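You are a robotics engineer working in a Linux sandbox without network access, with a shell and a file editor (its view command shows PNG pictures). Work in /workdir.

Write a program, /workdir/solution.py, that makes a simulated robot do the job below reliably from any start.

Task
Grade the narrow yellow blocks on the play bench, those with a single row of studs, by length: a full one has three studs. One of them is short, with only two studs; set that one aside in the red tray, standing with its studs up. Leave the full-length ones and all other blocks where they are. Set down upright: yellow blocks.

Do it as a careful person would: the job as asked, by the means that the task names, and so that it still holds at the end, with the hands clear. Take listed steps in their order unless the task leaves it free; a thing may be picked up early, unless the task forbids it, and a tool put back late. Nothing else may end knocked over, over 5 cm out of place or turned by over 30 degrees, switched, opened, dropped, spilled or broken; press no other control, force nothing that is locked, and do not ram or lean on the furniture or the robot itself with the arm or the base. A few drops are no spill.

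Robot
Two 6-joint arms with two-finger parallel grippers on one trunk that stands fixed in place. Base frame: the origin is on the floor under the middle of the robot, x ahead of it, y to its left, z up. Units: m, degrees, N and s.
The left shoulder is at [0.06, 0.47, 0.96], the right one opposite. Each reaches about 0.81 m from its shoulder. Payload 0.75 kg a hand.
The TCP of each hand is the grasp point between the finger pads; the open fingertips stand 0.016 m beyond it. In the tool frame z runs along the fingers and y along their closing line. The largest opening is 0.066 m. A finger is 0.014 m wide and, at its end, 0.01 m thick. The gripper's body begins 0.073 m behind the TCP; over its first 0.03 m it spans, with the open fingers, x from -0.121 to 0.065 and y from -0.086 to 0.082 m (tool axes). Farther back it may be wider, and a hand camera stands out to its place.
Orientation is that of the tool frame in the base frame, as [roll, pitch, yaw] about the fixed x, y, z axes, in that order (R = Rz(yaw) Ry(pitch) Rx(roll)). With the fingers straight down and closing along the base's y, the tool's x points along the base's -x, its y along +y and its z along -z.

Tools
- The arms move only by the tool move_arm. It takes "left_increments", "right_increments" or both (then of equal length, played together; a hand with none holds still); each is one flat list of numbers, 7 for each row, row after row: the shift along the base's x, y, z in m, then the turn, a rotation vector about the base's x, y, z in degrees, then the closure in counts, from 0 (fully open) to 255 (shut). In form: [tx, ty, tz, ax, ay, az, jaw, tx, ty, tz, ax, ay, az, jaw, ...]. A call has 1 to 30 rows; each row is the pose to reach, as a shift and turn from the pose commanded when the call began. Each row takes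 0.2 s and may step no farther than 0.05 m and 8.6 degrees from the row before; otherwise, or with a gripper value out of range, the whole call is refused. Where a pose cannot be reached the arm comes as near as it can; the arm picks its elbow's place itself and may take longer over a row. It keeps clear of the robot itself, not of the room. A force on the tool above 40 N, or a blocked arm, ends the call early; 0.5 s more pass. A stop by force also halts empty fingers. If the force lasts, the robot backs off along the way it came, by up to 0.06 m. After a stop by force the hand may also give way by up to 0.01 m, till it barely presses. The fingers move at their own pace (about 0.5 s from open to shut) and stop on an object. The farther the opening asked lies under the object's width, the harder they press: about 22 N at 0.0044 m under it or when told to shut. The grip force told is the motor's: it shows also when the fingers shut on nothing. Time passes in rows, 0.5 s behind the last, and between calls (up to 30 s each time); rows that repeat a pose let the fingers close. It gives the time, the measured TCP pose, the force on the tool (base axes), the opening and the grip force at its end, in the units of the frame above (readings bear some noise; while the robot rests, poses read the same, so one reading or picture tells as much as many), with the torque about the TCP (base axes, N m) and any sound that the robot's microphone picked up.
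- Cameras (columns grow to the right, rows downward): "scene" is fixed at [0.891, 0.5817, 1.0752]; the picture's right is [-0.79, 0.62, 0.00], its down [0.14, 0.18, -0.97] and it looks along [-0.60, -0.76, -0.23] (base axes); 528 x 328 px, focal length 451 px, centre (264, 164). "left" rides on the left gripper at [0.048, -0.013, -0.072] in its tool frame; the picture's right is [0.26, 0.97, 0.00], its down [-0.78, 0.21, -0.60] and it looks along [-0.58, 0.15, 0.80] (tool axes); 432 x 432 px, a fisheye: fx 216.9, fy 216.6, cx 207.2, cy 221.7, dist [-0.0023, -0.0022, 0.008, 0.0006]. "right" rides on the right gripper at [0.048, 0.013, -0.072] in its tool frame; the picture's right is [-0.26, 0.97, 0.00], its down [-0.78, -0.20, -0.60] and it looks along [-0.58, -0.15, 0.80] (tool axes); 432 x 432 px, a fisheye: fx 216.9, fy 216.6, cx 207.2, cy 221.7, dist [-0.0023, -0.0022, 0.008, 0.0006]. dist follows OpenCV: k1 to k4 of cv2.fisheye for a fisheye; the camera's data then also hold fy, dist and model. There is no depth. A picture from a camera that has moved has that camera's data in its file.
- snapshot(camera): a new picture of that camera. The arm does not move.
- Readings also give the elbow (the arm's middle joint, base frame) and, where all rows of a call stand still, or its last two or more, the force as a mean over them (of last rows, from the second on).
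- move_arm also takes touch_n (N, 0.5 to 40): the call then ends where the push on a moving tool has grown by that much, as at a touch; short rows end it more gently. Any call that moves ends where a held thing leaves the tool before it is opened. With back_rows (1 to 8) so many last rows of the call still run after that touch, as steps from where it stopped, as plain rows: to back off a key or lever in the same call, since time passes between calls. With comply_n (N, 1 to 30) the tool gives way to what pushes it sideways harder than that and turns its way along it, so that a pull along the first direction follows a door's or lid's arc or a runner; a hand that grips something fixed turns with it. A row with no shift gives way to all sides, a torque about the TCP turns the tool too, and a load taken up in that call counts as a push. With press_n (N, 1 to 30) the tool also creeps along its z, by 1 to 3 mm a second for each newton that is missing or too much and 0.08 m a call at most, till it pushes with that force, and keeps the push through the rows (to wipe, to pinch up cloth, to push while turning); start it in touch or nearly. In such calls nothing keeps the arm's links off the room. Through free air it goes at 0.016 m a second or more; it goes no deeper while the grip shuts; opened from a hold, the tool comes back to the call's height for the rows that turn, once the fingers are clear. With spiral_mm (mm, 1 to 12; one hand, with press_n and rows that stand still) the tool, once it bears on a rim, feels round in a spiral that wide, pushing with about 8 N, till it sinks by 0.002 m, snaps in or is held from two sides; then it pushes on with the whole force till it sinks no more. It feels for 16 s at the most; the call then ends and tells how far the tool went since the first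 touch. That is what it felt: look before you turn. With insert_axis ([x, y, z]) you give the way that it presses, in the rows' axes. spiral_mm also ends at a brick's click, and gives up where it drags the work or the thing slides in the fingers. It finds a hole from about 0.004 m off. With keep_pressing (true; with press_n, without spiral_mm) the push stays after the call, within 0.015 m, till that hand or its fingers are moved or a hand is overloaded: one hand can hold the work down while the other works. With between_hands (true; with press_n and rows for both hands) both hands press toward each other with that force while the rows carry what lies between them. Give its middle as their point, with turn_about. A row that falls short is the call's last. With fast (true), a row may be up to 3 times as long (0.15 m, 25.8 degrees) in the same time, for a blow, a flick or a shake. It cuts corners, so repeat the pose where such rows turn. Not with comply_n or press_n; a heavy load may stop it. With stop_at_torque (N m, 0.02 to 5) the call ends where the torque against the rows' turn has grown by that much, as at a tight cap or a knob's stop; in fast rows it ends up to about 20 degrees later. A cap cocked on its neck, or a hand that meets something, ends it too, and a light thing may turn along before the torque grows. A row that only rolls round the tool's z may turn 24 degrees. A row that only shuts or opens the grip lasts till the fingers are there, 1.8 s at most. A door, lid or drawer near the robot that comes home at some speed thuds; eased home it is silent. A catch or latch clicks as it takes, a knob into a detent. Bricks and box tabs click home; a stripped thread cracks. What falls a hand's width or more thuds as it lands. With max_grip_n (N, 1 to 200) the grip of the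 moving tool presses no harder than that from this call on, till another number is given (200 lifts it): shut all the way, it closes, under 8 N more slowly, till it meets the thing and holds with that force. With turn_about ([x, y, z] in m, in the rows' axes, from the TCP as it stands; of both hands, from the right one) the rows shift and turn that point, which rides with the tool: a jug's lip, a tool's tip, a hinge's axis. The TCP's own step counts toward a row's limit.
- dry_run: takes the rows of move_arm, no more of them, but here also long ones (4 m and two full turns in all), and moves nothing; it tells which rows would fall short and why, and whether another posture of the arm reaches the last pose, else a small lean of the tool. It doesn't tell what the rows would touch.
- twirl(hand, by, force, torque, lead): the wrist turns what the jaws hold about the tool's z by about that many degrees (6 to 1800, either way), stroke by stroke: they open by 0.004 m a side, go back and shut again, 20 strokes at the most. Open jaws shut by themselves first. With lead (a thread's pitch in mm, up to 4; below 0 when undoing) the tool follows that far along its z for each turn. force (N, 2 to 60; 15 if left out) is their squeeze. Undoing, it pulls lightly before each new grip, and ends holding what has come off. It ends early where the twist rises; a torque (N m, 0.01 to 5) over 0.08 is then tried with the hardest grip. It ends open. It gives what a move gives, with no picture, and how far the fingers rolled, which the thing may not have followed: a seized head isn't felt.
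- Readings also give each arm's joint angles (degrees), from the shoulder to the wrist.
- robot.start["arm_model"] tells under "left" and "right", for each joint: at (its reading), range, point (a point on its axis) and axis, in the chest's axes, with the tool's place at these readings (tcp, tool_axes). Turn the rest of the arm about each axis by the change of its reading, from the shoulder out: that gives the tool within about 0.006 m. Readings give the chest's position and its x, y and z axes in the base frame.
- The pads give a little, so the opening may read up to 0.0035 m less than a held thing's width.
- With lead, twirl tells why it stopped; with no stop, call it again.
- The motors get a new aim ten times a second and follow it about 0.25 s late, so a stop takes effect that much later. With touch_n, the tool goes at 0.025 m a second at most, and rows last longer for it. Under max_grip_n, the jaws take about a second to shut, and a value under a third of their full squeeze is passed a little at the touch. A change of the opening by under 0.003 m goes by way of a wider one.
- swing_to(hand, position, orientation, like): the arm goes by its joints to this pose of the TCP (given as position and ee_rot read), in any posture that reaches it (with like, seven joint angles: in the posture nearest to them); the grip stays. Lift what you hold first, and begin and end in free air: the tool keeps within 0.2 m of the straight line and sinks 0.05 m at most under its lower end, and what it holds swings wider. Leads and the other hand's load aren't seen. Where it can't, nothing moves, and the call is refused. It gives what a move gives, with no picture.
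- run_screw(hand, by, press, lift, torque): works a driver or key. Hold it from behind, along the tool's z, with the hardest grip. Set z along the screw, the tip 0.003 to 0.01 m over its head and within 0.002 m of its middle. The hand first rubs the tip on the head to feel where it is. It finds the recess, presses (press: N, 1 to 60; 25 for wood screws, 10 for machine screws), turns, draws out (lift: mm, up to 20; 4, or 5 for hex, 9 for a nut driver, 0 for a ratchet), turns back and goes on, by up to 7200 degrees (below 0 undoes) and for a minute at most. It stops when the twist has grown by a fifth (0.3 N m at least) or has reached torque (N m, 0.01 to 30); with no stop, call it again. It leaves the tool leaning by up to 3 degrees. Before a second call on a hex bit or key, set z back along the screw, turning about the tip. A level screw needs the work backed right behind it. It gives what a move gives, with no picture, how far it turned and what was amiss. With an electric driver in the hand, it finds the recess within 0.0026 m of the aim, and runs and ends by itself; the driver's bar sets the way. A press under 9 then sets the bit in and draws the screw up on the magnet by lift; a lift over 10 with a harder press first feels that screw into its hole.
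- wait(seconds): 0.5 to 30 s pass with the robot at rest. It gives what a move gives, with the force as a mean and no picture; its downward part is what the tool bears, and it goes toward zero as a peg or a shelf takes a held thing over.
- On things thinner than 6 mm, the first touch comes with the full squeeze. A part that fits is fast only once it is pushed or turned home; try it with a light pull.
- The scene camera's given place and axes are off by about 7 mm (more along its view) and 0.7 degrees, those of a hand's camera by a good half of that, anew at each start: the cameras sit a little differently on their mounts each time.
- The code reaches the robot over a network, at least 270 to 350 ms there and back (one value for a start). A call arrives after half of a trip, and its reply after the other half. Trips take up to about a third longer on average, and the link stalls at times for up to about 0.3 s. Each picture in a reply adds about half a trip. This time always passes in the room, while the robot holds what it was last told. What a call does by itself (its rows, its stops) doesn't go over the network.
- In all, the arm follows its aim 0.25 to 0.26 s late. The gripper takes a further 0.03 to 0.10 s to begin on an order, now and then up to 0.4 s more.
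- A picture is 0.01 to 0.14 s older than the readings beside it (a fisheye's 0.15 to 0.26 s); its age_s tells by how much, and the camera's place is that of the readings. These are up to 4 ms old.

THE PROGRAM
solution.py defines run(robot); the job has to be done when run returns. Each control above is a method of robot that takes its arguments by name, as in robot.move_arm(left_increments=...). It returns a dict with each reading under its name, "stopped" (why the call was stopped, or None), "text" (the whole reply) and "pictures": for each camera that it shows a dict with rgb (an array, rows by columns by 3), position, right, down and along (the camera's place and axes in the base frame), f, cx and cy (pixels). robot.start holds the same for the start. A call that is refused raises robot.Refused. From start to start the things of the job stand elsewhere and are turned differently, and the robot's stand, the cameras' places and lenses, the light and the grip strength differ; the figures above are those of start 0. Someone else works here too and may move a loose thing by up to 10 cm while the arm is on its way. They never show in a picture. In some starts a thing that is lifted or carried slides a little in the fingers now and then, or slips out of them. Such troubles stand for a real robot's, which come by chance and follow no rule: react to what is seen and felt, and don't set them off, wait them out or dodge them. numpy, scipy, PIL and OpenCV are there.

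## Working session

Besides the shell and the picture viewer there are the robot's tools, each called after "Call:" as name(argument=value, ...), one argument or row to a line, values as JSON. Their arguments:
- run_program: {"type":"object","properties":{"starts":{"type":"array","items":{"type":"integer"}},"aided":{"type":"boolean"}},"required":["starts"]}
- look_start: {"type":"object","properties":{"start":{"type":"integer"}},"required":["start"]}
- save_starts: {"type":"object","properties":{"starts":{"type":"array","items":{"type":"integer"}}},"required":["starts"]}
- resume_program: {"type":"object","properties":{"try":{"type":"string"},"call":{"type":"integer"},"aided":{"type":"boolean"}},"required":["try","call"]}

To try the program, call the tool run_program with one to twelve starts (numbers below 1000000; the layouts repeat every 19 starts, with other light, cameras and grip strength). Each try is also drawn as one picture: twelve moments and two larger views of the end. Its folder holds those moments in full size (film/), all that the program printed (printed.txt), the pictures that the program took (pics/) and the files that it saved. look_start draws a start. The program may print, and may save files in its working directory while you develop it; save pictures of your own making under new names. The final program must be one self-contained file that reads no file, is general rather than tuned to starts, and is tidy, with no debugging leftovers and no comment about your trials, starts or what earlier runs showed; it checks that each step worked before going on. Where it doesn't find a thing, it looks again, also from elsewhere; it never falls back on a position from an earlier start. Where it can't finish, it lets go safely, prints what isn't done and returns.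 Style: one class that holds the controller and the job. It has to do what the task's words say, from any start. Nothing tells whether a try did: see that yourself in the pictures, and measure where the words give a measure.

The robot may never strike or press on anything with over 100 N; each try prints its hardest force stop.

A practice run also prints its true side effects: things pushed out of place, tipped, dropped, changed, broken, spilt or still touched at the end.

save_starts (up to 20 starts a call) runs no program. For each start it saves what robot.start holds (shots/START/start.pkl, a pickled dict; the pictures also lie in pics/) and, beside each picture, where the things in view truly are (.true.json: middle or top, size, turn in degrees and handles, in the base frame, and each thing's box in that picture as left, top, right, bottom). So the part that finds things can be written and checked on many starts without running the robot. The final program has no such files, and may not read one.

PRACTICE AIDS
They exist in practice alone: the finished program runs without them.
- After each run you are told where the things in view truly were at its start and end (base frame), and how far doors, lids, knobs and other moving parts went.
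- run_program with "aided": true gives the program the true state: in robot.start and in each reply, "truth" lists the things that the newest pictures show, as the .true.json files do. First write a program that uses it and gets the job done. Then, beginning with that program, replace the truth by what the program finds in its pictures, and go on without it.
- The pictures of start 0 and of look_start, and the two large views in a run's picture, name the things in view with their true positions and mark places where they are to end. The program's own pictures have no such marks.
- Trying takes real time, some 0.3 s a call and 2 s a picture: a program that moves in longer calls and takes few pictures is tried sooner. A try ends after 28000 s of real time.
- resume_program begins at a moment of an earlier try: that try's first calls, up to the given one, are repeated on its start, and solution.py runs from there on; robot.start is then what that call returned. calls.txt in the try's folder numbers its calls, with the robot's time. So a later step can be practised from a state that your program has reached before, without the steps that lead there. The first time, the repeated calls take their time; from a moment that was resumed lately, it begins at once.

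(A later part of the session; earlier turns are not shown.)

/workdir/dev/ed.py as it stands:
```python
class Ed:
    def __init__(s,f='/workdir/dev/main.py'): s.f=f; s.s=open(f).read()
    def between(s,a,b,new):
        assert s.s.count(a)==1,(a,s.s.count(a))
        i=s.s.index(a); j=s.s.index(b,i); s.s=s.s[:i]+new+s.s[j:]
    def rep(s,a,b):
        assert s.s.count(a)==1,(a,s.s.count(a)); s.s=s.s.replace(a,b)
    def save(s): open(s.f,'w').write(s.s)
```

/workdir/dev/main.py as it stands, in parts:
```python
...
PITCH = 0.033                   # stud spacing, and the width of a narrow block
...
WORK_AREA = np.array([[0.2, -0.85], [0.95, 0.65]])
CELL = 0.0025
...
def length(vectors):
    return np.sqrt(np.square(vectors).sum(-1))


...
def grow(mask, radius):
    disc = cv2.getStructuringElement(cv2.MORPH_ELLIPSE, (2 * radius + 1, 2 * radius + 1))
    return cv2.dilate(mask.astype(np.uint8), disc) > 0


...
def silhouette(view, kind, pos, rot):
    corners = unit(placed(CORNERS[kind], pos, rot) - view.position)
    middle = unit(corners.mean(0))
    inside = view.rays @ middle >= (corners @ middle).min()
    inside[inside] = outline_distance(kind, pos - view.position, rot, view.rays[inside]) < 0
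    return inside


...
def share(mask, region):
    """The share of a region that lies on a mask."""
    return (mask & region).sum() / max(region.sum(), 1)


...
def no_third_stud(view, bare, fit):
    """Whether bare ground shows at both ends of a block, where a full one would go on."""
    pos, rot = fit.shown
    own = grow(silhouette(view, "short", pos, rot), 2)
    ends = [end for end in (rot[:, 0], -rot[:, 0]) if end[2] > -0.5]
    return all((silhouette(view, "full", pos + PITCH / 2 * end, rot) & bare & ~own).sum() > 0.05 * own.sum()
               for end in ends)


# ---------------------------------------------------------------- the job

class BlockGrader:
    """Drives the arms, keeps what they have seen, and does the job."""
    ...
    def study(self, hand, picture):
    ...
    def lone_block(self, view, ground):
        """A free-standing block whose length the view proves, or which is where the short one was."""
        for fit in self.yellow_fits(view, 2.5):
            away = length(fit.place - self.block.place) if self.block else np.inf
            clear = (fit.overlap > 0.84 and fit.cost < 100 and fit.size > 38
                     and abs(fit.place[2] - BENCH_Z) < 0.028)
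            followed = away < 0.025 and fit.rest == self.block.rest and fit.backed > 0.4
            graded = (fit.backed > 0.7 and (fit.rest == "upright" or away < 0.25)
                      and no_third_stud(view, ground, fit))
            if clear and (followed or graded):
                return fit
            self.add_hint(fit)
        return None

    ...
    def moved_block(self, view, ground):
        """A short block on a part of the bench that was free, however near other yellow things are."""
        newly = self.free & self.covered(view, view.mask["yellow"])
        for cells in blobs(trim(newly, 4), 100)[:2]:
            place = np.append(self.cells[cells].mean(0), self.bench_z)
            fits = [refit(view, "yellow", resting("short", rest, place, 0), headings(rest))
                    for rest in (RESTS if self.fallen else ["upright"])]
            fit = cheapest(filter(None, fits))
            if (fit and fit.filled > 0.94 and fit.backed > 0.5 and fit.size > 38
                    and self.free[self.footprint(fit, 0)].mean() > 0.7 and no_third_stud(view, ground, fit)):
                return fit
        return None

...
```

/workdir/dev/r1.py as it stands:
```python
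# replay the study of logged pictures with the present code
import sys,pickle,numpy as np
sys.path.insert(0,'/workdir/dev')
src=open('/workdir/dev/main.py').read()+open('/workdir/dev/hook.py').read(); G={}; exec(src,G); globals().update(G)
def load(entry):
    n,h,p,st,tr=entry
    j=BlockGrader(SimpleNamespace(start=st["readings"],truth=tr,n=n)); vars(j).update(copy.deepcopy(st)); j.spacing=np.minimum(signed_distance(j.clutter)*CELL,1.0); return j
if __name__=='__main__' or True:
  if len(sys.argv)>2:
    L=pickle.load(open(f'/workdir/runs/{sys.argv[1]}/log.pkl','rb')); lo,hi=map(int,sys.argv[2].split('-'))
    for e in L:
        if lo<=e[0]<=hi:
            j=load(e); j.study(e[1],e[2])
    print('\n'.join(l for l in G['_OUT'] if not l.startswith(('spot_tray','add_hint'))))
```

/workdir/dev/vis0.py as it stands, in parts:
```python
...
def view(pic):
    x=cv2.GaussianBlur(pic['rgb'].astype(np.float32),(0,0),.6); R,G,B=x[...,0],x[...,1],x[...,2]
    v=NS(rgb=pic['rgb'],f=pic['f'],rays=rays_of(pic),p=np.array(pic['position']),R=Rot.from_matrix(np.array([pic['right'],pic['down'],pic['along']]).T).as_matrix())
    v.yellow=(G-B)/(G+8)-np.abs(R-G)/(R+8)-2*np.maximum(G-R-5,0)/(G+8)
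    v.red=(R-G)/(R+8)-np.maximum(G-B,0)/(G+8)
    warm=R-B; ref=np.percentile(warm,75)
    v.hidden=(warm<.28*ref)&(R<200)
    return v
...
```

Call:
run_program(
  starts=[0,2,3,5,7,10,12,15],
  aided=true,
)

```text
start 0: the program ran to its end; ended at 291 s after 108 calls; force stops 0; side effects: none; picture: runs/023_start0/film.png
truly, at the start (base frame, m): two-stud block middle [0.53, -0.188, 0.789], turned -113.0 degrees; tray red top [0.562, 0.138, 0.764], turned 165.0 degrees; sorting tray middle [0.562, 0.138, 0.785], turned 165.0 degrees; three-stud block middle [0.605, -0.34, 0.789], turned -90.0 degrees
truly, at the end (base frame, m): two-stud block middle [0.565, 0.132, 0.793], turned -103.0 degrees; tray red top [0.562, 0.138, 0.764], turned 165.0 degrees; three-stud block middle [0.576, -0.51, 0.776], turned -90.0 degrees; three-stud block middle [0.605, -0.34, 0.789], turned -90.0 degrees
truly, parts that move: middle bench drawer slides from 0 (shut) to 360 (open) mm: 0 at the start, 0 to 0 on the way, 0 at the end; left bench drawer slides from 0 (shut) to 360 (open) mm: 0 at the start, 0 to 0 on the way, 0 at the end
STAGED dropbench block [0.552, -0.193, 0.793] yaw 139.0 tilt 90
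Done: the short yellow block stands upright in the red tray.
calls 108 looks 11 clock 290.8 picks ['True', 'True', 'True'] lowers ['True', 'True'] stops 0

start 2: the program ran to its end; ended at 1388 s after 297 calls; force stops 0; side effects: none; picture: runs/023_start2/film.png
truly, at the start (base frame, m): two-stud block middle [0.573, -0.26, 0.789], turned 78.0 degrees; tray red top [0.433, 0.063, 0.764], turned -170.0 degrees; sorting tray middle [0.433, 0.063, 0.785], turned -170.0 degrees; three-stud block middle [0.476, -0.61, 0.776], turned -90.0 degrees
truly, at the end (base frame, m): two-stud block middle [0.418, 0.058, 0.793], turned 75.0 degrees; tray red top [0.434, 0.064, 0.764], turned -170.0 degrees; three-stud block middle [0.505, -0.44, 0.789], turned -90.0 degrees; three-stud block middle [0.476, -0.61, 0.776], turned -90.0 degrees
truly, parts that move: middle bench drawer slides from 0 (shut) to 360 (open) mm: 0 at the start, 0 to 0 on the way, 0 at the end; left bench drawer slides from 0 (shut) to 360 (open) mm: 0 at the start, 0 to 0 on the way, 0 at the end
STAGED dropbench block [0.6, -0.251, 0.776] yaw 133.0 tilt 90
Done: the short yellow block stands upright in the red tray.
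calls 297 looks 47 clock 1387.7 picks ['True', 'True', 'True', 'True', 'True', 'True', 'True', 'True'] lowers ['True', 'True', 'True', 'True', 'True'] stops 1

start 3: the program ran to its end; ended at 282 s after 99 calls; force stops 0; side effects: none; picture: runs/023_start3/film.png
truly, at the start (base frame, m): two-stud block middle [0.422, -0.089, 0.789], turned -108.0 degrees; tray red top [0.476, 0.199, 0.764], turned 43.0 degrees; sorting tray middle [0.476, 0.199, 0.785], turned 43.0 degrees; three-stud block middle [0.505, -0.29, 0.789], turned -90.0 degrees; eight-stud block middle [0.685, -0.157, 0.789], turned -102.0 degrees; square block middle [0.691, -0.024, 0.789], turned -42.0 degrees; sorting tray middle [0.705, 0.19, 0.785], turned -91.0 degrees; three-stud block middle [0.476, -0.46, 0.776], turned -90.0 degrees; square block middle [0.677, -0.291, 0.789], turned -53.0 degrees
truly, at the end (base frame, m): two-stud block middle [0.481, 0.197, 0.793], turned -135.0 degrees; tray red top [0.476, 0.2, 0.764], turned 43.0 degrees; three-stud block middle [0.476, -0.46, 0.776], turned -90.0 degrees; three-stud block middle [0.505, -0.29, 0.789], turned -90.0 degrees; sorting tray middle [0.476, 0.2, 0.785], turned 43.0 degrees
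truly, parts that move: left bench drawer slides from 0 (shut) to 360 (open) mm: 0 at the start, 0 to 0 on the way, 0 at the end; middle bench drawer slides from 0 (shut) to 360 (open) mm: 0 at the start, 0 to 0 on the way, 0 at the end
STAGED dropbench block [0.435, 0.018, 0.776] yaw 79.0 tilt 90
Done: the short yellow block stands upright in the red tray.
calls 99 looks 11 clock 282.1 picks ['True', 'True', 'True'] lowers ['True', 'True'] stops 0

start 5: the program ran to its end; ended at 273 s after 60 calls; force stops 0; side effects: block yellowx2 tipped; block yellowx2 was dropped, not set down; picture: runs/023_start5/film.png
truly, at the start (base frame, m): two-stud block middle [0.47, -0.125, 0.789], turned -75.0 degrees; tray red top [0.427, 0.182, 0.764], turned 49.0 degrees; sorting tray middle [0.427, 0.182, 0.785], turned 49.0 degrees; three-stud block middle [0.455, -0.29, 0.789], turned -90.0 degrees; sorting tray middle [0.655, 0.19, 0.785], turned -91.0 degrees; square block middle [0.641, -0.024, 0.789], turned -42.0 degrees; left bench drawer middle [0.523, 0.145, 0.632], slid to 0.0 (shut 0.0, open 0.36)
truly, at the end (base frame, m): two-stud block middle [0.576, -0.139, 0.789], turned -78.0 degrees; tray red top [0.427, 0.182, 0.764], turned 49.0 degrees; three-stud block middle [0.426, -0.46, 0.776], turned -90.0 degrees; three-stud block middle [0.455, -0.29, 0.789], turned -90.0 degrees; sorting tray middle [0.427, 0.182, 0.785], turned 49.0 degrees; square block middle [0.632, -0.516, 0.789], turned -42.0 degrees
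truly, parts that move: left bench drawer slides from 0 (shut) to 360 (open) mm: 0 at the start, 0 to 0 on the way, 0 at the end; middle bench drawer slides from 0 (shut) to 360 (open) mm: 0 at the start, 0 to 0 on the way, 0 at the end
STAGED dropbench block [0.576, -0.139, 0.789] yaw -78.0 tilt 180
Not done: the short yellow block does not stand in the red tray; no safe way to take the block on was found.
calls 60 looks 14 clock 272.8 picks ['True'] lowers [] stops 0

start 7: the program ran to its end; ended at 559 s after 181 calls; force stops 0; side effects: block yellowx2 tipped; floor yellowx3 was pushed out of place; block yellowx2 was dropped, not set down; picture: runs/023_start7/film.png
truly, at the start (base frame, m): two-stud block middle [0.396, -0.117, 0.789], turned 7.0 degrees; tray red top [0.463, 0.196, 0.764], turned -89.0 degrees; three-stud block middle [0.455, -0.29, 0.789], turned -90.0 degrees; sorting tray middle [0.463, 0.196, 0.785], turned -89.0 degrees
truly, at the end (base frame, m): tray red top [0.463, 0.196, 0.764], turned -89.0 degrees; three-stud block middle [0.426, -0.46, 0.776], turned -90.0 degrees; three-stud block middle [0.463, 0.186, 0.793], turned -86.0 degrees; sorting tray middle [0.463, 0.196, 0.785], turned -89.0 degrees
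truly, parts that move: left bench drawer slides from 0 (shut) to 360 (open) mm: 0 at the start, 0 to 0 on the way, 0 at the end; middle bench drawer slides from 0 (shut) to 360 (open) mm: 0 at the start, 0 to 0 on the way, 0 at the end
STAGED dropbench block [0.643, -0.395, 0.776] yaw -92.0 tilt 90
Not done: the short yellow block does not stand in the red tray; no safe way to take the block on was found.
calls 181 looks 51 clock 559.3 picks ['True', 'True', 'True'] lowers ['True', 'True'] stops 0

start 10: the program ran to its end; ended at 406 s after 176 calls; force stops 0; side effects: none; picture: runs/023_start10/film.png
truly, at the start (base frame, m): two-stud block middle [0.453, -0.063, 0.789], turned 84.0 degrees; tray red top [0.377, 0.106, 0.764], turned 73.0 degrees; three-stud block middle [0.455, -0.29, 0.789], turned -90.0 degrees; sorting tray middle [0.377, 0.106, 0.785], turned 73.0 degrees; eight-stud block middle [0.635, -0.157, 0.789], turned -102.0 degrees; square block middle [0.641, -0.024, 0.789], turned -42.0 degrees; square block middle [0.627, -0.291, 0.789], turned -53.0 degrees; sorting tray middle [0.655, 0.19, 0.785], turned -91.0 degrees; three-stud block middle [0.75, -0.162, 0.789], turned -127.0 degrees; three-stud block middle [0.426, -0.46, 0.776], turned -90.0 degrees; square block middle [0.749, -0.032, 0.789], turned -70.0 degrees; two-stud block middle [0.643, -0.395, 0.776], turned -92.0 degrees; two-stud block middle [0.747, -0.264, 0.789], turned -90.0 degrees
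truly, at the end (base frame, m): two-stud block middle [0.372, 0.108, 0.793], turned 72.0 degrees; tray red top [0.378, 0.108, 0.764], turned 73.0 degrees; three-stud block middle [0.426, -0.46, 0.776], turned -90.0 degrees; three-stud block middle [0.455, -0.29, 0.789], turned -90.0 degrees; square block middle [0.632, -0.516, 0.789], turned -42.0 degrees
STAGED dropbench block [0.458, -0.065, 0.776] yaw 10.0 tilt 90
Done: the short yellow block stands upright in the red tray.
calls 176 looks 22 clock 405.7 picks ['True', 'True', 'True', 'True', 'True'] lowers ['True', 'True', 'True', 'True'] stops 0

start 12: the program ran to its end; ended at 418 s after 136 calls; force stops 0; side effects: block yellowx2 tipped; block yellowx2 on the floor; block yellowx2 was dropped, not set down; picture: runs/023_start12/film.png
truly, at the start (base frame, m): two-stud block middle [0.348, -0.051, 0.789], turned 66.0 degrees; tray red top [0.419, 0.195, 0.764], turned 28.0 degrees; sorting tray middle [0.419, 0.195, 0.785], turned 28.0 degrees; three-stud block middle [0.455, -0.24, 0.789], turned -90.0 degrees; sorting tray middle [0.655, 0.24, 0.785], turned -91.0 degrees
truly, at the end (base frame, m): two-stud block middle [0.384, 0.039, 0.016], turned -179.0 degrees; tray red top [0.419, 0.195, 0.764], turned 28.0 degrees; three-stud block middle [0.426, -0.41, 0.776], turned -90.0 degrees; sorting tray middle [0.419, 0.195, 0.785], turned 28.0 degrees; square block middle [0.632, -0.466, 0.789], turned -42.0 degrees
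truly, parts that move: left bench drawer slides from 0 (shut) to 360 (open) mm: 0 at the start, 0 to 0 on the way, 0 at the end; middle bench drawer slides from 0 (shut) to 360 (open) mm: 0 at the start, 0 to 0 on the way, 0 at the end
STAGED dropbench block [0.384, 0.039, 0.016] yaw -179.0 tilt 90
Not done: the short yellow block does not stand in the red tray; the block was not found.
calls 136 looks 43 clock 418.3 picks ['True'] lowers [] stops 0

start 15: the program ran to its end; ended at 397 s after 132 calls; force stops 0; side effects: block yellowx2 on the floor; block yellowx2 was dropped, not set down; picture: runs/023_start15/film.png
truly, at the start (base frame, m): two-stud block middle [0.435, -0.141, 0.789], turned -10.0 degrees; tray red top [0.373, 0.024, 0.764], turned -42.0 degrees; three-stud block middle [0.405, -0.34, 0.789], turned -90.0 degrees; square block middle [0.577, -0.341, 0.789], turned -53.0 degrees; eight-stud block middle [0.585, -0.207, 0.789], turned -102.0 degrees; sorting tray middle [0.373, 0.024, 0.785], turned -42.0 degrees; three-stud block middle [0.376, -0.51, 0.776], turned -90.0 degrees; two-stud block middle [0.593, -0.445, 0.776], turned -92.0 degrees; two-stud block middle [0.697, -0.314, 0.789], turned -90.0 degrees; square block middle [0.591, -0.074, 0.789], turned -42.0 degrees; three-stud block middle [0.7, -0.212, 0.789], turned -127.0 degrees; square block middle [0.582, -0.566, 0.789], turned -42.0 degrees; three-stud block middle [0.699, -0.425, 0.776], turned -118.0 degrees; square block middle [0.699, -0.082, 0.789], turned -70.0 degrees; eight-stud block middle [0.703, -0.564, 0.789], turned -46.0 degrees; sorting tray middle [0.605, 0.14, 0.785], turned -91.0 degrees
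truly, at the end (base frame, m): tray red top [0.373, 0.024, 0.764], turned -42.0 degrees; three-stud block middle [0.376, -0.51, 0.776], turned -90.0 degrees; three-stud block middle [0.405, -0.34, 0.789], turned -90.0 degrees; square block middle [0.577, -0.341, 0.789], turned -53.0 degrees; square block middle [0.582, -0.566, 0.789], turned -42.0 degrees; two-stud block middle [0.593, -0.445, 0.776], turned -92.0 degrees
truly, parts that move: kitchen scale tare button slides from 0 (shut) to 2 (open) mm: -0 at the start, -0 to -0 on the way, -0 at the end
STAGED dropbench block [0.697, -0.314, 0.789] yaw -90.0 tilt 0
Not done: the short yellow block does not stand in the red tray; the block was not found.
calls 132 looks 44 clock 396.4 picks ['True'] lowers [] stops 0
```

```bash
cd /workdir; sed -n '/STAGED/,$p' runs/023_start7/trace.txt | grep '^spot_block\|used\|^grip\|^search\|^lower\|^study\|watch' | awk '/^study/{print $2, p; p=""; next} /^spot_block none/{p=p" none"; next} /^spot_block|used|watch/{p=p" "$0; next} {print}' | cut -c1-170 | head -48 | awk '{ if ($2=="none") {printf "%s ", $1} else print}'
```

```text
#23 #25 #27 #29 #31 #33 #35 #37 #39 #42 #45  moved_block used (3.7s) spot_block upright [436 -284 768] yaw 95 c89 o0.78 f1.00 b0.63 s55 lean[0.3 1.4] ERR[587 -156] -22 tilt 90 (9.5s)
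search == True (45.7s)
#47  unmoved_block used  spot_block upright [451 -310 771] yaw 95 c154 o0.69 f1.00 b0.82 s53 lean[-1.2 1.3] ERR[602 -182] -22 tilt 90 (7.1s)
#49  unmoved_block used  spot_block upright [448 -313 770] yaw 95 c120 o0.70 f1.00 b0.82 s56 lean[-1.2 1.4] ERR[599 -185] -22 tilt 90 (7.8s)
search == True (8.9s)
#51  unmoved_block used  spot_block upright [449 -285 767] yaw 95 c144 o0.73 f0.99 b0.78 s56 lean[0.7 0.5] ERR[600 -157] -22 tilt 90 (3.3s)
#53  unmoved_block used  spot_block upright [453 -277 761] yaw 95 c101 o0.71 f0.99 b0.78 s77 lean[1.8 0.8] ERR[604 -149] -22 tilt 90 (2.9s)
#55  unmoved_block used  spot_block upright [456 -275 758] yaw 95 c74 o0.75 f1.00 b0.80 s81 lean[1.2 -0.8] ERR[607 -147] -22 tilt 90 (3.2s)
grip == True 
#67  watch_hold [20 2 37] tilt 44 ERR [-333 236 140] true tilt 0 
#69  watch_hold [20 2 37] tilt 1 ERR [-225 276 107] true tilt 90 
#71  watch_hold [20 2 37] tilt 0 ERR [-326 253 78] true tilt 0 
lower == True 
#80 #82 #87 #91  moved_block used  spot_block upright [418 10 767] yaw 93 c82 o0.77 f0.99 b0.80 s55 lean[1.2 0.2] ERR[569 138] -24 tilt 90 (2.8s)
search == True (14.4s)
#94  unmoved_block used  spot_block upright [414 -10 766] yaw 84 c133 o0.72 f0.99 b0.80 s62 lean[-0.9 2.5] ERR[565 118] -33 tilt 90 (5.4s)
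#96  unmoved_block used  spot_block upright [418 -13 761] yaw 84 c77 o0.74 f0.99 b0.80 s81 lean[-0.0 2.0] ERR[569 115] -33 tilt 90 (3.5s)
grip == True 
#110  watch_hold [-29 1 9] tilt 1 ERR [623 363 888] true tilt 90 
#112  watch_hold [-29 1 6] tilt 2 ERR [615 347 864] true tilt 90 
#114  watch_hold [-33 2 32] tilt 4 ERR [615 332 770] true tilt 90 
lower == True 
#132 #134 #136 #138 #140 #142 #144 #146 #149 #151 #154 #158  moved_block used  spot_block upright [636 -108 761] yaw 171 c132 o0.58 f1.00 b0.62 s53 lean[2.5 1.5] ERR[787 20] 54 tilt 90 (3.5s)
search == True (40.0s)
```

```bash
cd /workdir; export OMP_NUM_THREADS=1; cat > dev/n1.py <<'E'
import sys; a=sys.argv[1:]; sys.argv=sys.argv[:1]
exec(open('/workdir/dev/r1.py').read())
L=pickle.load(open(f'/workdir/runs/{a[0]}/log.pkl','rb')); ims=[]
orig=G['no_third_stud']
def nts(view,bare,fit):
    pos,rot=fit.shown; own=grow(silhouette(view,'short',pos,rot),2); out=[]
    m=view.picture['rgb'].copy(); m[own&grow(~own,1)]=(0,255,0)
    for end in (rot[:,0],-rot[:,0]):
        ext=silhouette(view,'full',pos+PITCH/2*end,rot)&~own; m[ext&bare]=(255,0,255); m[ext&grow(~ext,1)&~bare]=(0,0,255)
        out.append('ext %.2f bare/own %.2f bare/ext %.2f yellow/ext %.2f'%(ext.sum()/own.sum(),(ext&bare).sum()/own.sum(),share(bare,ext),share(view.mask['yellow'],ext)))
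    print(out,orig(view,bare,fit)); ims.append(m); return orig(view,bare,fit)
G['no_third_stud']=nts
for e in L:
    if e[0] in map(int,a[1].split(',')):
        j=load(e); print(e[0]); j.study(e[1],e[2])
cv2.imwrite('/workdir/dev/v.png',np.hstack(ims)[...,::-1])
E
python dev/n1.py 023_start7 45,91,158
```

```text
45
['ext 0.25 bare/own 0.25 bare/ext 1.00 yellow/ext 0.00', 'ext 0.38 bare/own 0.08 bare/ext 0.20 yellow/ext 0.54'] True
91
['ext 0.20 bare/own 0.18 bare/ext 0.91 yellow/ext 0.00', 'ext 0.35 bare/own 0.07 bare/ext 0.21 yellow/ext 0.79'] True
158
['ext 0.41 bare/own 0.38 bare/ext 0.94 yellow/ext 0.00', 'ext 0.24 bare/own 0.16 bare/ext 0.68 yellow/ext 0.29'] True
```

View /workdir/dev/v.png

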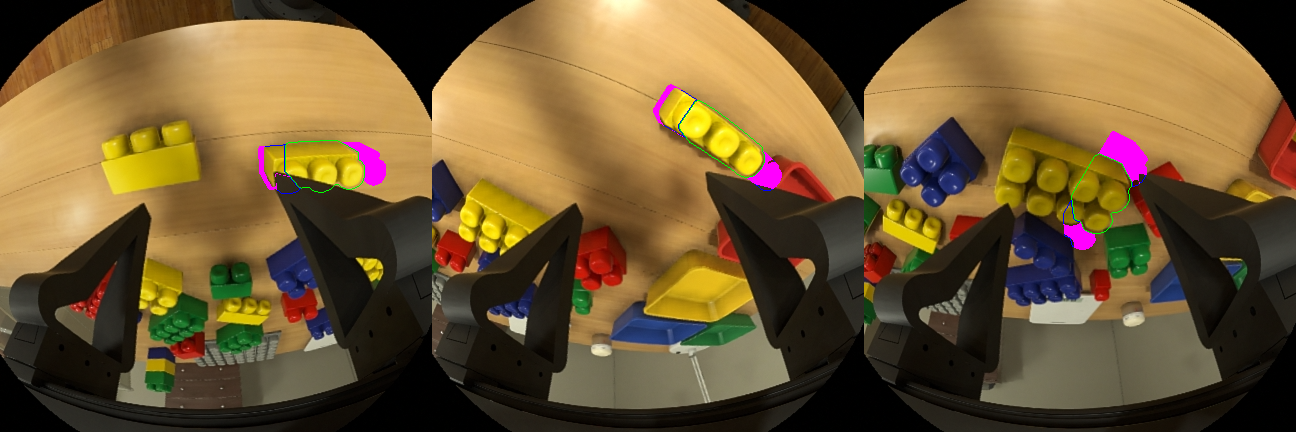

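```bash
cd /workdir; export OMP_NUM_THREADS=1; grep -c 'moved_block used' runs/019*/trace.txt runs/02[01]*/trace.txt | grep -v ':0'; grep -c '^moved_block used' runs/019*/trace.txt runs/02[01]*/trace.txt | grep -v ':0'; cat > dev/n2.py <<'E'
import sys; a=sys.argv[1:]; sys.argv=sys.argv[:1]
exec(open('/workdir/dev/r1.py').read())
L=pickle.load(open(f'/workdir/runs/{a[0]}/log.pkl','rb')); ims=[]
print([e[0] for e in L][:16])
true={}
for e in L:
    for t in e[4] or []:
        if 'block' in t['name'] and e[0]<50: true[tuple(np.round(t['centre'][:2],2))]=t
for e in L[:int(a[1])]:
    st=e[3]; m=np.full(st['free'].shape+(3,),90,np.uint8); m[st['free']]=(255,255,255); m[st['clutter']]=(255,0,0)
    m=np.ascontiguousarray(m[:230,100:420])
    for t in true.values():
        c=((np.array(t['centre'][:2])-WORK_AREA[0])/CELL).astype(int); cv2.circle(m,(int(c[1]-100),int(c[0])),3,(0,0,255),-1)
    cv2.putText(m,'before %d'%e[0],(5,20),0,.6,(0,160,0),2); ims.append(m)
ims=ims[1:]
while len(ims)%4: ims.append(0*ims[0])
cv2.imwrite('/workdir/dev/v.png',np.vstack([np.hstack(ims[i:i+4]) for i in range(0,len(ims),4)])[...,::-1])
E
python dev/n2.py 023_start7 9
```

```text
runs/019_start1023/trace.txt:2
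runs/019_start1026/trace.txt:1
runs/019_start1037/trace.txt:1
runs/020_start1045/trace.txt:1
runs/021_start1108/trace.txt:1
runs/020_start1045/trace.txt:1
runs/021_start1108/trace.txt:1
[0, 0, 3, 5, 7, 21, 23, 25, 27, 29, 31, 33, 35, 37, 39, 42]
```

View /workdir/dev/v.png

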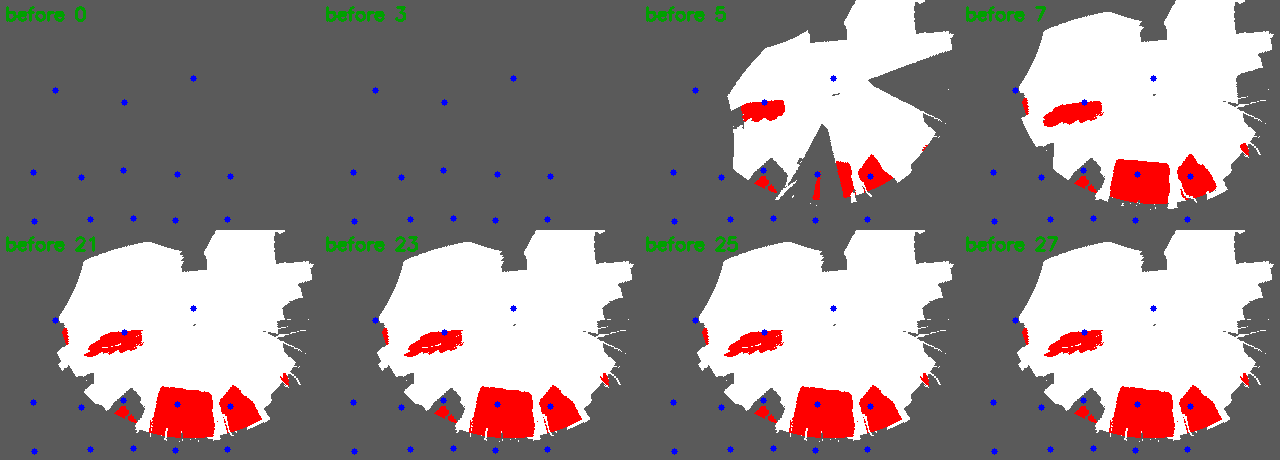

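```bash
cd /workdir; export OMP_NUM_THREADS=1; grep -h -A1 '^moved_block used' runs/01[4-9]*/trace.txt runs/02*/trace.txt | grep spot_block | cut -c1-125; cat > dev/n3.py <<'E'
import sys; a=sys.argv[1:]; sys.argv=sys.argv[:1]
exec(open('/workdir/dev/r1.py').read())
import glob
orig=G['no_third_stud']; rec=[]; cur={}
def nts(view,bare,fit):
    pos,rot=fit.shown; own=grow(silhouette(view,'short',pos,rot),2); out=[]
    for end in (rot[:,0],-rot[:,0]):
        if end[2]>-0.5:
            row=[]
            for d in (0.012,0.016,0.02,0.033):
                ext=silhouette(view,'short',pos+d*end,rot)&~own
                row.append(((ext&bare).sum()/own.sum(),share(bare,ext),share(view.mask['yellow'],ext)))
            out.append(row)
    t=min([t for t in cur['truth'] or [] if 'block' in t['name']],key=lambda t:length(np.array(t['centre'][:2])-fit.place[:2]),default=None)
    name=t['name'] if t and length(np.array(t['centre'][:2])-fit.place[:2])<.06 else '?'
    o=orig(view,bare,fit)
    rec.append((cur['id'],sys._getframe(1).f_code.co_name,name,o,fit.overlap,fit.backed,fit.cost,fit.size,np.array(out))); return o
G['no_third_stud']=nts
runs=sorted(glob.glob('/workdir/runs/021*/log.pkl')+glob.glob('/workdir/runs/020*/log.pkl')+glob.glob('/workdir/runs/023*/log.pkl'))
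for run in runs[int(a[0])::2]:
    for e in pickle.load(open(run,'rb')):
        if e[3]['grasp'] is not None: continue
        cur.update(id=run.split('/')[-2].replace('start','')+'#%d'%e[0],truth=e[4]); j=load(e); j.study(e[1],e[2]); G['_LOG'].clear()
pickle.dump(rec,open('/workdir/dev/nts%s.pkl'%a[0],'wb'))
E
(timeout 570 python dev/n3.py 0 & timeout 570 python dev/n3.py 1; wait) 2>&1 | tail -5; ls -la dev/nts*
```

```text
spot_block upright [458 -208 775] yaw 79 c165 o0.81 f0.95 b0.69 s66 lean[2.2 2.7] ERR[-5 -1] -12 tilt 180 (7.9s)
spot_block upright [458 -214 780] yaw 93 c70 o0.87 f0.99 b0.84 s59 lean[-0.4 1.6] ERR[-5 -7] 2 tilt 180 (7.3s)
spot_block upright [454 -342 763] yaw 83 c107 o0.45 f1.00 b0.87 s56 lean[0.1 -1.9] ERR[2 -6] 1 tilt 0 (5.6s)
spot_block upright [422 -350 758] yaw 81 c154 o0.53 f1.00 b0.64 s59 lean[1.0 -0.4] ERR[6 1] 1 tilt 0 (7.1s)
spot_block upright [404 -345 758] yaw 89 c137 o0.43 f1.00 b0.77 s56 lean[-0.7 -1.0] ERR[2 -0] 3 tilt 0 (6.0s)
spot_block upright [405 -349 758] yaw 89 c105 o0.46 f1.00 b0.73 s56 lean[0.5 -0.2] ERR[2 -2] 3 tilt 0 (5.6s)
spot_block upright [510 -159 755] yaw 174 c150 o0.76 f0.95 b0.94 s63 lean[-1.3 1.2] ERR[2 -19] 2 tilt 0 (6.7s)
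spot_block upright [405 -246 758] yaw 40 c108 o0.74 f0.99 b0.85 s87 lean[-1.3 -0.6] ERR[6 2] 3 tilt 0 (4.3s)
spot_block on its side [597 -250 762] yaw 133 c98 o0.75 f1.00 b0.96 s64 lean[1.0 0.0] ERR[-3 1] -0 tilt 90 (6.2s)
spot_block on its side [597 -250 762] yaw 133 c92 o0.77 f1.00 b0.96 s68 lean[0.6 0.1] ERR[-3 1] -0 tilt 90 (6.4s)
spot_block on its side [440 13 757] yaw 79 c20 o0.96 f0.99 b0.57 s52 lean[-1.2 -0.2] ERR[5 -5] -0 tilt 90 (6.1s)
spot_block upside down [571 -137 759] yaw 99 c142 o0.59 f1.00 b0.54 s57 lean[0.3 0.8] ERR[-5 2] -3 tilt 180 (5.2s)
spot_block upside down [575 -135 759] yaw 98 c106 o0.51 f1.00 b0.57 s64 lean[-0.2 0.6] ERR[-1 4] -4 tilt 180 (4.8s)
spot_block upright [436 -284 768] yaw 95 c89 o0.78 f1.00 b0.63 s55 lean[0.3 1.4] ERR[587 -156] -22 tilt 90 (9.5s)
spot_block upright [418 10 767] yaw 93 c82 o0.77 f0.99 b0.80 s55 lean[1.2 0.2] ERR[569 138] -24 tilt 90 (2.8s)
spot_block upright [636 -108 761] yaw 171 c132 o0.58 f1.00 b0.62 s53 lean[2.5 1.5] ERR[787 20] 54 tilt 90 (3.5s)
-rw-r--r-- 1 agent agent 47848 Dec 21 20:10 dev/nts0.pkl
```

```bash
cd /workdir; export OMP_NUM_THREADS=1; cat > dev/n4.py <<'E'
import pickle,numpy as np,glob
rec=sum((pickle.load(open(f,'rb')) for f in glob.glob('/workdir/dev/nts?.pkl')),[])
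import collections
print(collections.Counter((r[1],r[2],r[3]) for r in rec))
for di,d in enumerate((12,16,20,33)):
  for A,S in ((.02,.3),(.02,.5),(.03,.4),(.05,.4)):
    ok=lambda r: bool(np.all((r[8][:,di,0]>A)&(r[8][:,di,1]>S)))
    print(d,A,S,'true passed',sum(ok(r) for r in rec if r[2]=='two-stud block'),'of',sum(r[2]=='two-stud block' for r in rec),'false passed',[r[0] for r in rec if r[2]!='two-stud block' and ok(r)])
for r in rec:
    if r[2]!='two-stud block' or r[8][:,1,1].min()<.5: print(r[:4],np.round(r[4:7],2),np.round(r[8][:,1],2).tolist())
E
python dev/n4.py | cut -c1-170; (timeout 1500 python dev/n3.py 1 > dev/n3.out 2>&1 &)
```

```text
Counter({('lone_block', 'two-stud block', True): 126, ('lone_block', 'three-stud block', False): 6, ('lone_block', 'three-stud block', True): 4, ('moved_block', 'two-stud
12 0.02 0.3 true passed 127 of 132 false passed ['023_12#106', '023_12#113', '023_2#35', '023_2#38', '023_2#87']
12 0.02 0.5 true passed 124 of 132 false passed ['023_12#106', '023_12#113', '023_2#35', '023_2#38', '023_2#87']
12 0.03 0.4 true passed 119 of 132 false passed ['023_12#106', '023_12#113', '023_2#35', '023_2#38', '023_2#87']
12 0.05 0.4 true passed 107 of 132 false passed ['023_12#106', '023_12#113', '023_2#35', '023_2#38', '023_2#87']
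16 0.02 0.3 true passed 129 of 132 false passed ['020_1075#0', '023_12#106', '023_12#113', '023_2#35', '023_2#38', '023_2#87']
16 0.02 0.5 true passed 125 of 132 false passed ['020_1075#0', '023_12#106', '023_12#113', '023_2#35', '023_2#38', '023_2#87']
16 0.03 0.4 true passed 126 of 132 false passed ['023_12#106', '023_12#113', '023_2#35', '023_2#38', '023_2#87']
16 0.05 0.4 true passed 117 of 132 false passed ['023_12#106', '023_12#113', '023_2#35', '023_2#38', '023_2#87']
20 0.02 0.3 true passed 129 of 132 false passed ['020_1075#0', '023_12#106', '023_12#113', '023_2#35', '023_2#38', '023_2#85', '023_2#87']
20 0.02 0.5 true passed 124 of 132 false passed ['020_1075#0', '023_12#106', '023_12#113', '023_2#35', '023_2#38', '023_2#85', '023_2#87']
20 0.03 0.4 true passed 126 of 132 false passed ['020_1075#0', '023_12#106', '023_12#113', '023_2#35', '023_2#38', '023_2#85', '023_2#87']
20 0.05 0.4 true passed 122 of 132 false passed ['023_12#106', '023_12#113', '023_2#35', '023_2#38', '023_2#87']
33 0.02 0.3 true passed 126 of 132 false passed ['020_1075#0', '023_12#106', '023_12#113', '023_2#35', '023_2#38', '023_2#85', '023_2#87']
33 0.02 0.5 true passed 124 of 132 false passed ['020_1075#0', '023_12#106', '023_12#113', '023_2#35', '023_2#38', '023_2#85', '023_2#87']
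33 0.03 0.4 true passed 125 of 132 false passed ['020_1075#0', '023_12#106', '023_12#113', '023_2#35', '023_2#38', '023_2#85', '023_2#87']
33 0.05 0.4 true passed 125 of 132 false passed ['020_1075#0', '023_12#106', '023_12#113', '023_2#35', '023_2#38', '023_2#85', '023_2#87']
('020_1061#0', 'lone_block', 'three-stud block', False) [0.95 0.7  9.43] [[0.13, 1.0, 0.0], [0.01, 0.09, 0.0]]
('020_1075#0', 'lone_block', 'three-stud block', False) [0.97 0.72 8.3 ] [[0.13, 1.0, 0.0], [0.0, 0.03, 0.0]]
('020_1075#0', 'lone_block', '?', True) [  0.85   0.78 118.38] [[0.03, 0.65, 0.21], [0.02, 1.0, 0.0]]
('020_1075#8', 'moved_block', '?', False) [  0.54   0.6  198.34] [[0.0, 0.05, 0.95], [0.1, 0.63, 0.37]]
('021_1103#0', 'lone_block', 'two-stud block', True) [ 0.95  0.84 14.73] [[0.08, 1.0, 0.0], [0.03, 0.48, 0.0]]
('021_1105#0', 'lone_block', 'three-stud block', False) [ 0.94  0.73 18.81] [[0.11, 1.0, 0.0], [0.0, 0.01, 0.0]]
('023_0#68', 'lone_block', 'two-stud block', True) [  0.73   0.87 241.38] [[0.05, 0.35, 0.65]]
('023_12#96', 'lone_block', 'three-stud block', False) [ 0.97  0.74 20.78] [[0.21, 1.0, 0.0], [0.0, 0.0, 0.0]]
('023_12#106', 'lone_block', 'square block', True) [ 0.84  0.79 93.49] [[0.13, 0.88, 0.09], [0.08, 0.98, 0.02]]
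('023_12#113', 'lone_block', 'three-stud block', True) [  0.74   0.72 214.85] [[0.11, 0.72, 0.06]]
('023_12#122', 'lone_block', 'three-stud block', False) [ 0.95  0.74 20.95] [[0.0, 0.03, 0.0], [0.17, 1.0, 0.0]]
('023_2#3', 'lone_block', 'two-stud block', True) [0.98 0.91 7.56] [[0.07, 0.43, 0.0], [0.2, 1.0, 0.0]]
('023_2#35', 'lone_block', 'three-stud block', True) [  0.78   0.9  141.46] [[0.14, 1.0, 0.0]]
('023_2#38', 'lone_block', 'three-stud block', True) [ 0.89  0.9  83.53] [[0.15, 0.95, 0.05]]
('023_2#45', 'lone_block', 'two-stud block', False) [ 0.95  0.84 23.68] [[0.03, 0.18, 0.0], [0.12, 1.0, 0.0]]
('023_2#85', 'lone_block', '?', True) [  0.78   0.95 171.31] [[0.11, 0.97, 0.03], [0.02, 1.0, 0.0]]
('023_2#87', 'lone_block', 'three-stud block', True) [  0.86   0.87 104.17] [[0.14, 0.91, 0.02]]
('023_2#190', 'lone_block', 'two-stud block', False) [  0.73   0.86 271.38] [[0.34, 0.96, 0.0], [0.0, 0.14, 0.71]]
('023_5#0', 'lone_block', 'three-stud block', False) [0.95 0.7  6.84] [[0.12, 1.0, 0.0], [0.01, 0.05, 0.0]]
('023_5#31', 'moved_block', 'two-stud block', True) [  0.59   0.54 141.62] [[0.19, 1.0, 0.0], [0.05, 0.27, 0.65]]
('023_5#33', 'moved_block', 'two-stud block', True) [  0.51   0.57 106.45] [[0.16, 1.0, 0.0], [0.07, 0.35, 0.65]]
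```

```bash
cd /workdir; export OMP_NUM_THREADS=1; sed -n '/STAGED/,$p' runs/023_start2/trace.txt | grep '^spot_block\|used\|^grip\|^lower\|^study\|STOPPED' | awk '/^study/{print $2, p; p=""; next} /^spot_block none/{p=p" none"; next} /^spot_block|used/{p=p" "$0; next} {print}' | cut -c1-150 | head -26 | awk '{ if ($2=="none") {printf "%s ", $1} else print}'; python dev/n1.py 023_start2 38,87 | cut -c1-100
```

```text
#33  moved_block used (2.9s) spot_block on its side [597 -250 762] yaw 133 c92 o0.77 f1.00 b0.96 s68 lean[0.6 0.1] ERR[-3 1] -0 tilt 90 (6.4s)
#35  unmoved_block used  spot_block on its side [593 -254 759] yaw 132 c100 o0.51 f0.99 b0.65 s63 lean[0.4 -1.4] ERR[-7 -3] -1 tilt 90 (1.6s)
#38  unmoved_block used  spot_block on end [491 -451 754] yaw 72 c84 o0.89 f0.96 b0.90 s41 lean[-1.7 -3.1] ERR[-109 -200] -61 tilt 90 (2.9s)
#41  unmoved_block used  spot_block on end [492 -457 753] yaw 85 c200 o0.58 f0.97 b0.69 s52 lean[0.4 4.9] ERR[-108 -206] -48 tilt 90 (6.1s)
#43  unmoved_block used  spot_block on end [499 -470 754] yaw 94 c185 o0.80 f0.97 b0.73 s68 lean[-2.4 5.8] ERR[-101 -219] -39 tilt 90 (6.5s)
#45  unmoved_block used  spot_block on end [505 -467 756] yaw 90 c159 o0.80 f0.93 b0.77 s87 lean[-3.0 2.3] ERR[-95 -216] -43 tilt 90 (3.6s)
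#47  spot_block on its side [604 -255 758] yaw 134 c18 o0.95 f0.99 b1.00 s39 lean[-0.6 0.7] ERR[4 -4] 1 tilt 90 (2.9s)
#50  unmoved_block used  spot_block on its side [598 -251 762] yaw 133 c100 o0.72 f1.00 b0.97 s70 lean[0.5 -0.3] ERR[-2 -0] 0 tilt 90 (4.1s)
#52  unmoved_block used  spot_block on its side [592 -253 757] yaw 132 c103 o0.66 f0.99 b0.94 s74 lean[0.7 -0.2] ERR[-8 -2] -1 tilt 90 (1.8s)
#55  spot_block on its side [593 -253 756] yaw 132 c17 o0.98 f1.00 b0.99 s91 lean[2.0 -0.1] ERR[-7 -2] -1 tilt 90 (1.6s)
#58  unmoved_block used  spot_block on its side [602 -263 761] yaw 132 c45 o0.83 f1.00 b0.87 s57 lean[-0.2 1.8] ERR[2 -12] -1 tilt 90 
#60  unmoved_block used  spot_block on its side [604 -260 763] yaw 131 c71 o0.79 f1.00 b0.85 s89 lean[0.5 1.1] ERR[4 -9] -2 tilt 90 
grip == True 
#83  spot_block on its side [582 -242 762] yaw 133 c11 o0.97 f1.00 b1.00 s62 lean[0.7 -0.7] ERR[-2 3] -0 tilt 90 
#85  unmoved_block used  spot_block on its side [578 -250 757] yaw 132 c97 o0.52 f1.00 b0.76 s61 lean[-0.4 -1.4] ERR[-6 -5] -1 tilt 90 (2.2s)
#87  unmoved_block used  spot_block on its side [581 -251 756] yaw 132 c82 o0.73 f1.00 b0.74 s101 lean[0.1 -1.5] ERR[-3 -6] -1 tilt 90 (2.8s)
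#91  spot_block on its side [577 -240 753] yaw 132 c32 o0.95 f0.99 b1.00 s68 lean[2.7 -0.4] ERR[-7 5] -1 tilt 90 
#93  spot_block on its side [579 -247 756] yaw 132 c24 o0.97 f1.00 b0.99 s95 lean[0.7 -1.2] ERR[-5 -2] -1 tilt 90 
#96  spot_block on its side [582 -245 762] yaw 133 c20 o0.96 f1.00 b1.00 s72 lean[-0.6 -0.3] ERR[-2 0] -0 tilt 90 
#98  spot_block on its side [582 -245 761] yaw 133 c18 o0.98 f1.00 b0.99 s92 lean[-0.3 -0.8] ERR[-2 -0] -0 tilt 90 
grip == True 
#110 
#112 
#114 
lower == True 
#130  spot_block on its side [439 -150 762] yaw 133 c8 o0.98 f1.00 b1.00 s67 lean[0.2 -1.2] ERR[0 3] -0 tilt 90 (1.7s)
38
['ext 0.32 bare/own 0.32 bare/ext 1.00 yellow/ext 0.00', 'ext 0.37 bare/own 0.25 bare/ext 0.69 yello
87
['ext 0.30 bare/own 0.30 bare/ext 1.00 yellow/ext 0.00', 'ext 0.35 bare/own 0.21 bare/ext 0.60 yello
```

View /workdir/dev/v.png

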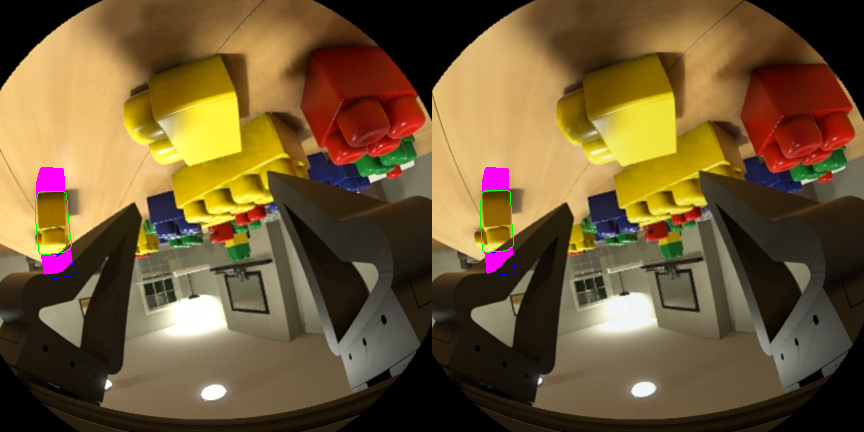

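```bash
cd /workdir; export OMP_NUM_THREADS=1; for i in $(seq 56); do [ -f dev/nts1.pkl ] && break; sleep 10; done; cat dev/n3.out | tail -3; cat > dev/n4.py <<'E'
import pickle,numpy as np,glob
rec=sum((pickle.load(open(f,'rb')) for f in glob.glob('/workdir/dev/nts?.pkl')),[])
T=lambda r:r[2]=='two-stud block'
for fn in ('lone_block','moved_block'):
  R=[r for r in rec if r[1]==fn and r[7]>38]
  for di,A,S in ((3,.05,0),(1,.02,.3),(1,.02,.25),(1,.02,.4),(0,.02,.3)):
    for O,C,B in ((.84,100,.7),(.9,60,.7),(.92,50,.7)) if fn=='lone_block' else ((0,999,.5),(0,999,.7)):
        ok=lambda r: bool(np.all((r[8][:,di,0]>A)&(r[8][:,di,1]>S))) and r[4]>O and r[6]<C and r[5]>B
        print(fn,(12,16,20,33)[di],A,S,O,C,B,'true',sum(ok(r) for r in R if T(r)),'of',sum(map(T,R)),'false',[r[0] for r in R if not T(r) and ok(r)])
E
python dev/n4.py | cut -c1-170
```

```text
lone_block 33 0.05 0 0.84 100 0.7 true 194 of 206 false ['023_2#38']
lone_block 33 0.05 0 0.9 60 0.7 true 190 of 206 false []
lone_block 33 0.05 0 0.92 50 0.7 true 187 of 206 false []
lone_block 16 0.02 0.3 0.84 100 0.7 true 194 of 206 false ['023_2#38']
lone_block 16 0.02 0.3 0.9 60 0.7 true 190 of 206 false []
lone_block 16 0.02 0.3 0.92 50 0.7 true 187 of 206 false []
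lone_block 16 0.02 0.25 0.84 100 0.7 true 194 of 206 false ['023_2#38']
lone_block 16 0.02 0.25 0.9 60 0.7 true 190 of 206 false []
lone_block 16 0.02 0.25 0.92 50 0.7 true 187 of 206 false []
lone_block 16 0.02 0.4 0.84 100 0.7 true 194 of 206 false ['023_2#38']
lone_block 16 0.02 0.4 0.9 60 0.7 true 190 of 206 false []
lone_block 16 0.02 0.4 0.92 50 0.7 true 187 of 206 false []
lone_block 12 0.02 0.3 0.84 100 0.7 true 191 of 206 false ['023_2#38']
lone_block 12 0.02 0.3 0.9 60 0.7 true 187 of 206 false []
lone_block 12 0.02 0.3 0.92 50 0.7 true 184 of 206 false []
moved_block 33 0.05 0 0 999 0.5 true 7 of 7 false ['023_7#45', '023_7#91', '023_7#158']
moved_block 33 0.05 0 0 999 0.7 true 4 of 7 false ['023_7#91']
moved_block 16 0.02 0.3 0 999 0.5 true 6 of 7 false ['023_7#149', '023_7#158']
moved_block 16 0.02 0.3 0 999 0.7 true 4 of 7 false []
moved_block 16 0.02 0.25 0 999 0.5 true 7 of 7 false ['023_7#149', '023_7#158']
moved_block 16 0.02 0.25 0 999 0.7 true 4 of 7 false []
moved_block 16 0.02 0.4 0 999 0.5 true 5 of 7 false ['023_7#149', '023_7#158']
moved_block 16 0.02 0.4 0 999 0.7 true 4 of 7 false []
moved_block 12 0.02 0.3 0 999 0.5 true 6 of 7 false ['023_7#158']
moved_block 12 0.02 0.3 0 999 0.7 true 4 of 7 false []
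```

```bash
cd /workdir; export OMP_NUM_THREADS=1; cat > dev/e14.py <<'E'
import sys; sys.path.insert(0,'/workdir/dev')
from ed import Ed
e=Ed()
e.between('''    """Whether bare ground shows at both ends of a block''','''

# ---------------------------------------------------------------- the job''','''    """Whether bare ground shows right beside both ends of a block, where a full one would go on."""
    pos, rot = fit.shown
    own = grow(silhouette(view, "short", pos, rot), 2)
    strips = [silhouette(view, "short", pos + PITCH / 2 * end, rot) & ~own
              for end in (rot[:, 0], -rot[:, 0]) if end[2] > -0.5]
    return all(share(bare, strip) > 0.3 and (bare & strip).sum() > 0.02 * own.sum() for strip in strips)
''')
e.rep('''            graded = (fit.backed > 0.7 and (fit.rest == "upright" or away < 0.25)
                      and no_third_stud(view, ground, fit))
''','''            graded = (fit.overlap > 0.9 and fit.cost < 60 and fit.backed > 0.7
                      and (fit.rest == "upright" or away < 0.25) and no_third_stud(view, ground, fit))
''')
e.rep('''            if (fit and fit.filled > 0.94 and fit.backed > 0.5 and fit.size > 38
''','''            if (fit and fit.filled > 0.94 and fit.backed > 0.7 and fit.size > 38
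''')
e.save()
E
python dev/e14.py; cp dev/main.py dev/main_v9.py; python dev/r1.py 023_start7 42-45 | cut -c1-120;  python dev/r1.py 023_start2 38-38 | cut -c1-120; python - <<'E'
import pickle,numpy as np,glob
rec=sum((pickle.load(open(f,'rb')) for f in glob.glob('/workdir/dev/nts?.pkl')),[])
for r in rec:
    ok=np.all((r[8][:,1,0]>.02)&(r[8][:,1,1]>.3)) and r[4]>.9 and r[6]<60
    if r[1]=='lone_block' and r[2]=='two-stud block' and r[7]>38 and not ok and r[4]>.84 and r[6]<100: print(r[0],np.round(r[4:8],2),np.round(r[8][:,1],2).tolist())
E
```

```text
spot_block none (2.2s)
study #42 left lean [1.9 1.6] bench 0.765 mount [-1 -4 -2] 70 (2.7s)
spot_block none (9.3s)
study #45 right lean [0.9 0.5] bench 0.765 mount [7 -0 -4] 32 (9.4s)
unmoved_block used 
spot_block on its side [596 -256 757] yaw 132 c107 o0.69 f0.99 b0.67 s100 lean[-0.1 -1.2] ERR[-4 -5] -1 tilt 90 (2.7s)
study #38 right lean [-2.6 0.5] bench 0.757 mount [2 4 -2] 66 (3.1s)
020_1080#8 [  0.97   0.98  80.64 109.33] [[0.27, 0.99, 0.0], [0.04, 1.0, 0.0]]
020_1042#6 [ 0.94  0.98 71.25 72.73] [[0.21, 1.0, 0.0], [0.04, 0.88, 0.03]]
020_1042#47 [ 0.95  1.   61.88 63.62] [[0.17, 1.0, 0.0], [0.11, 1.0, 0.0]]
023_0#29 [ 0.95  1.   73.56 94.37] [[0.22, 0.87, 0.13]]
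023_2#45 [ 0.95  0.84 23.68 38.51] [[0.03, 0.18, 0.0], [0.12, 1.0, 0.0]]
```

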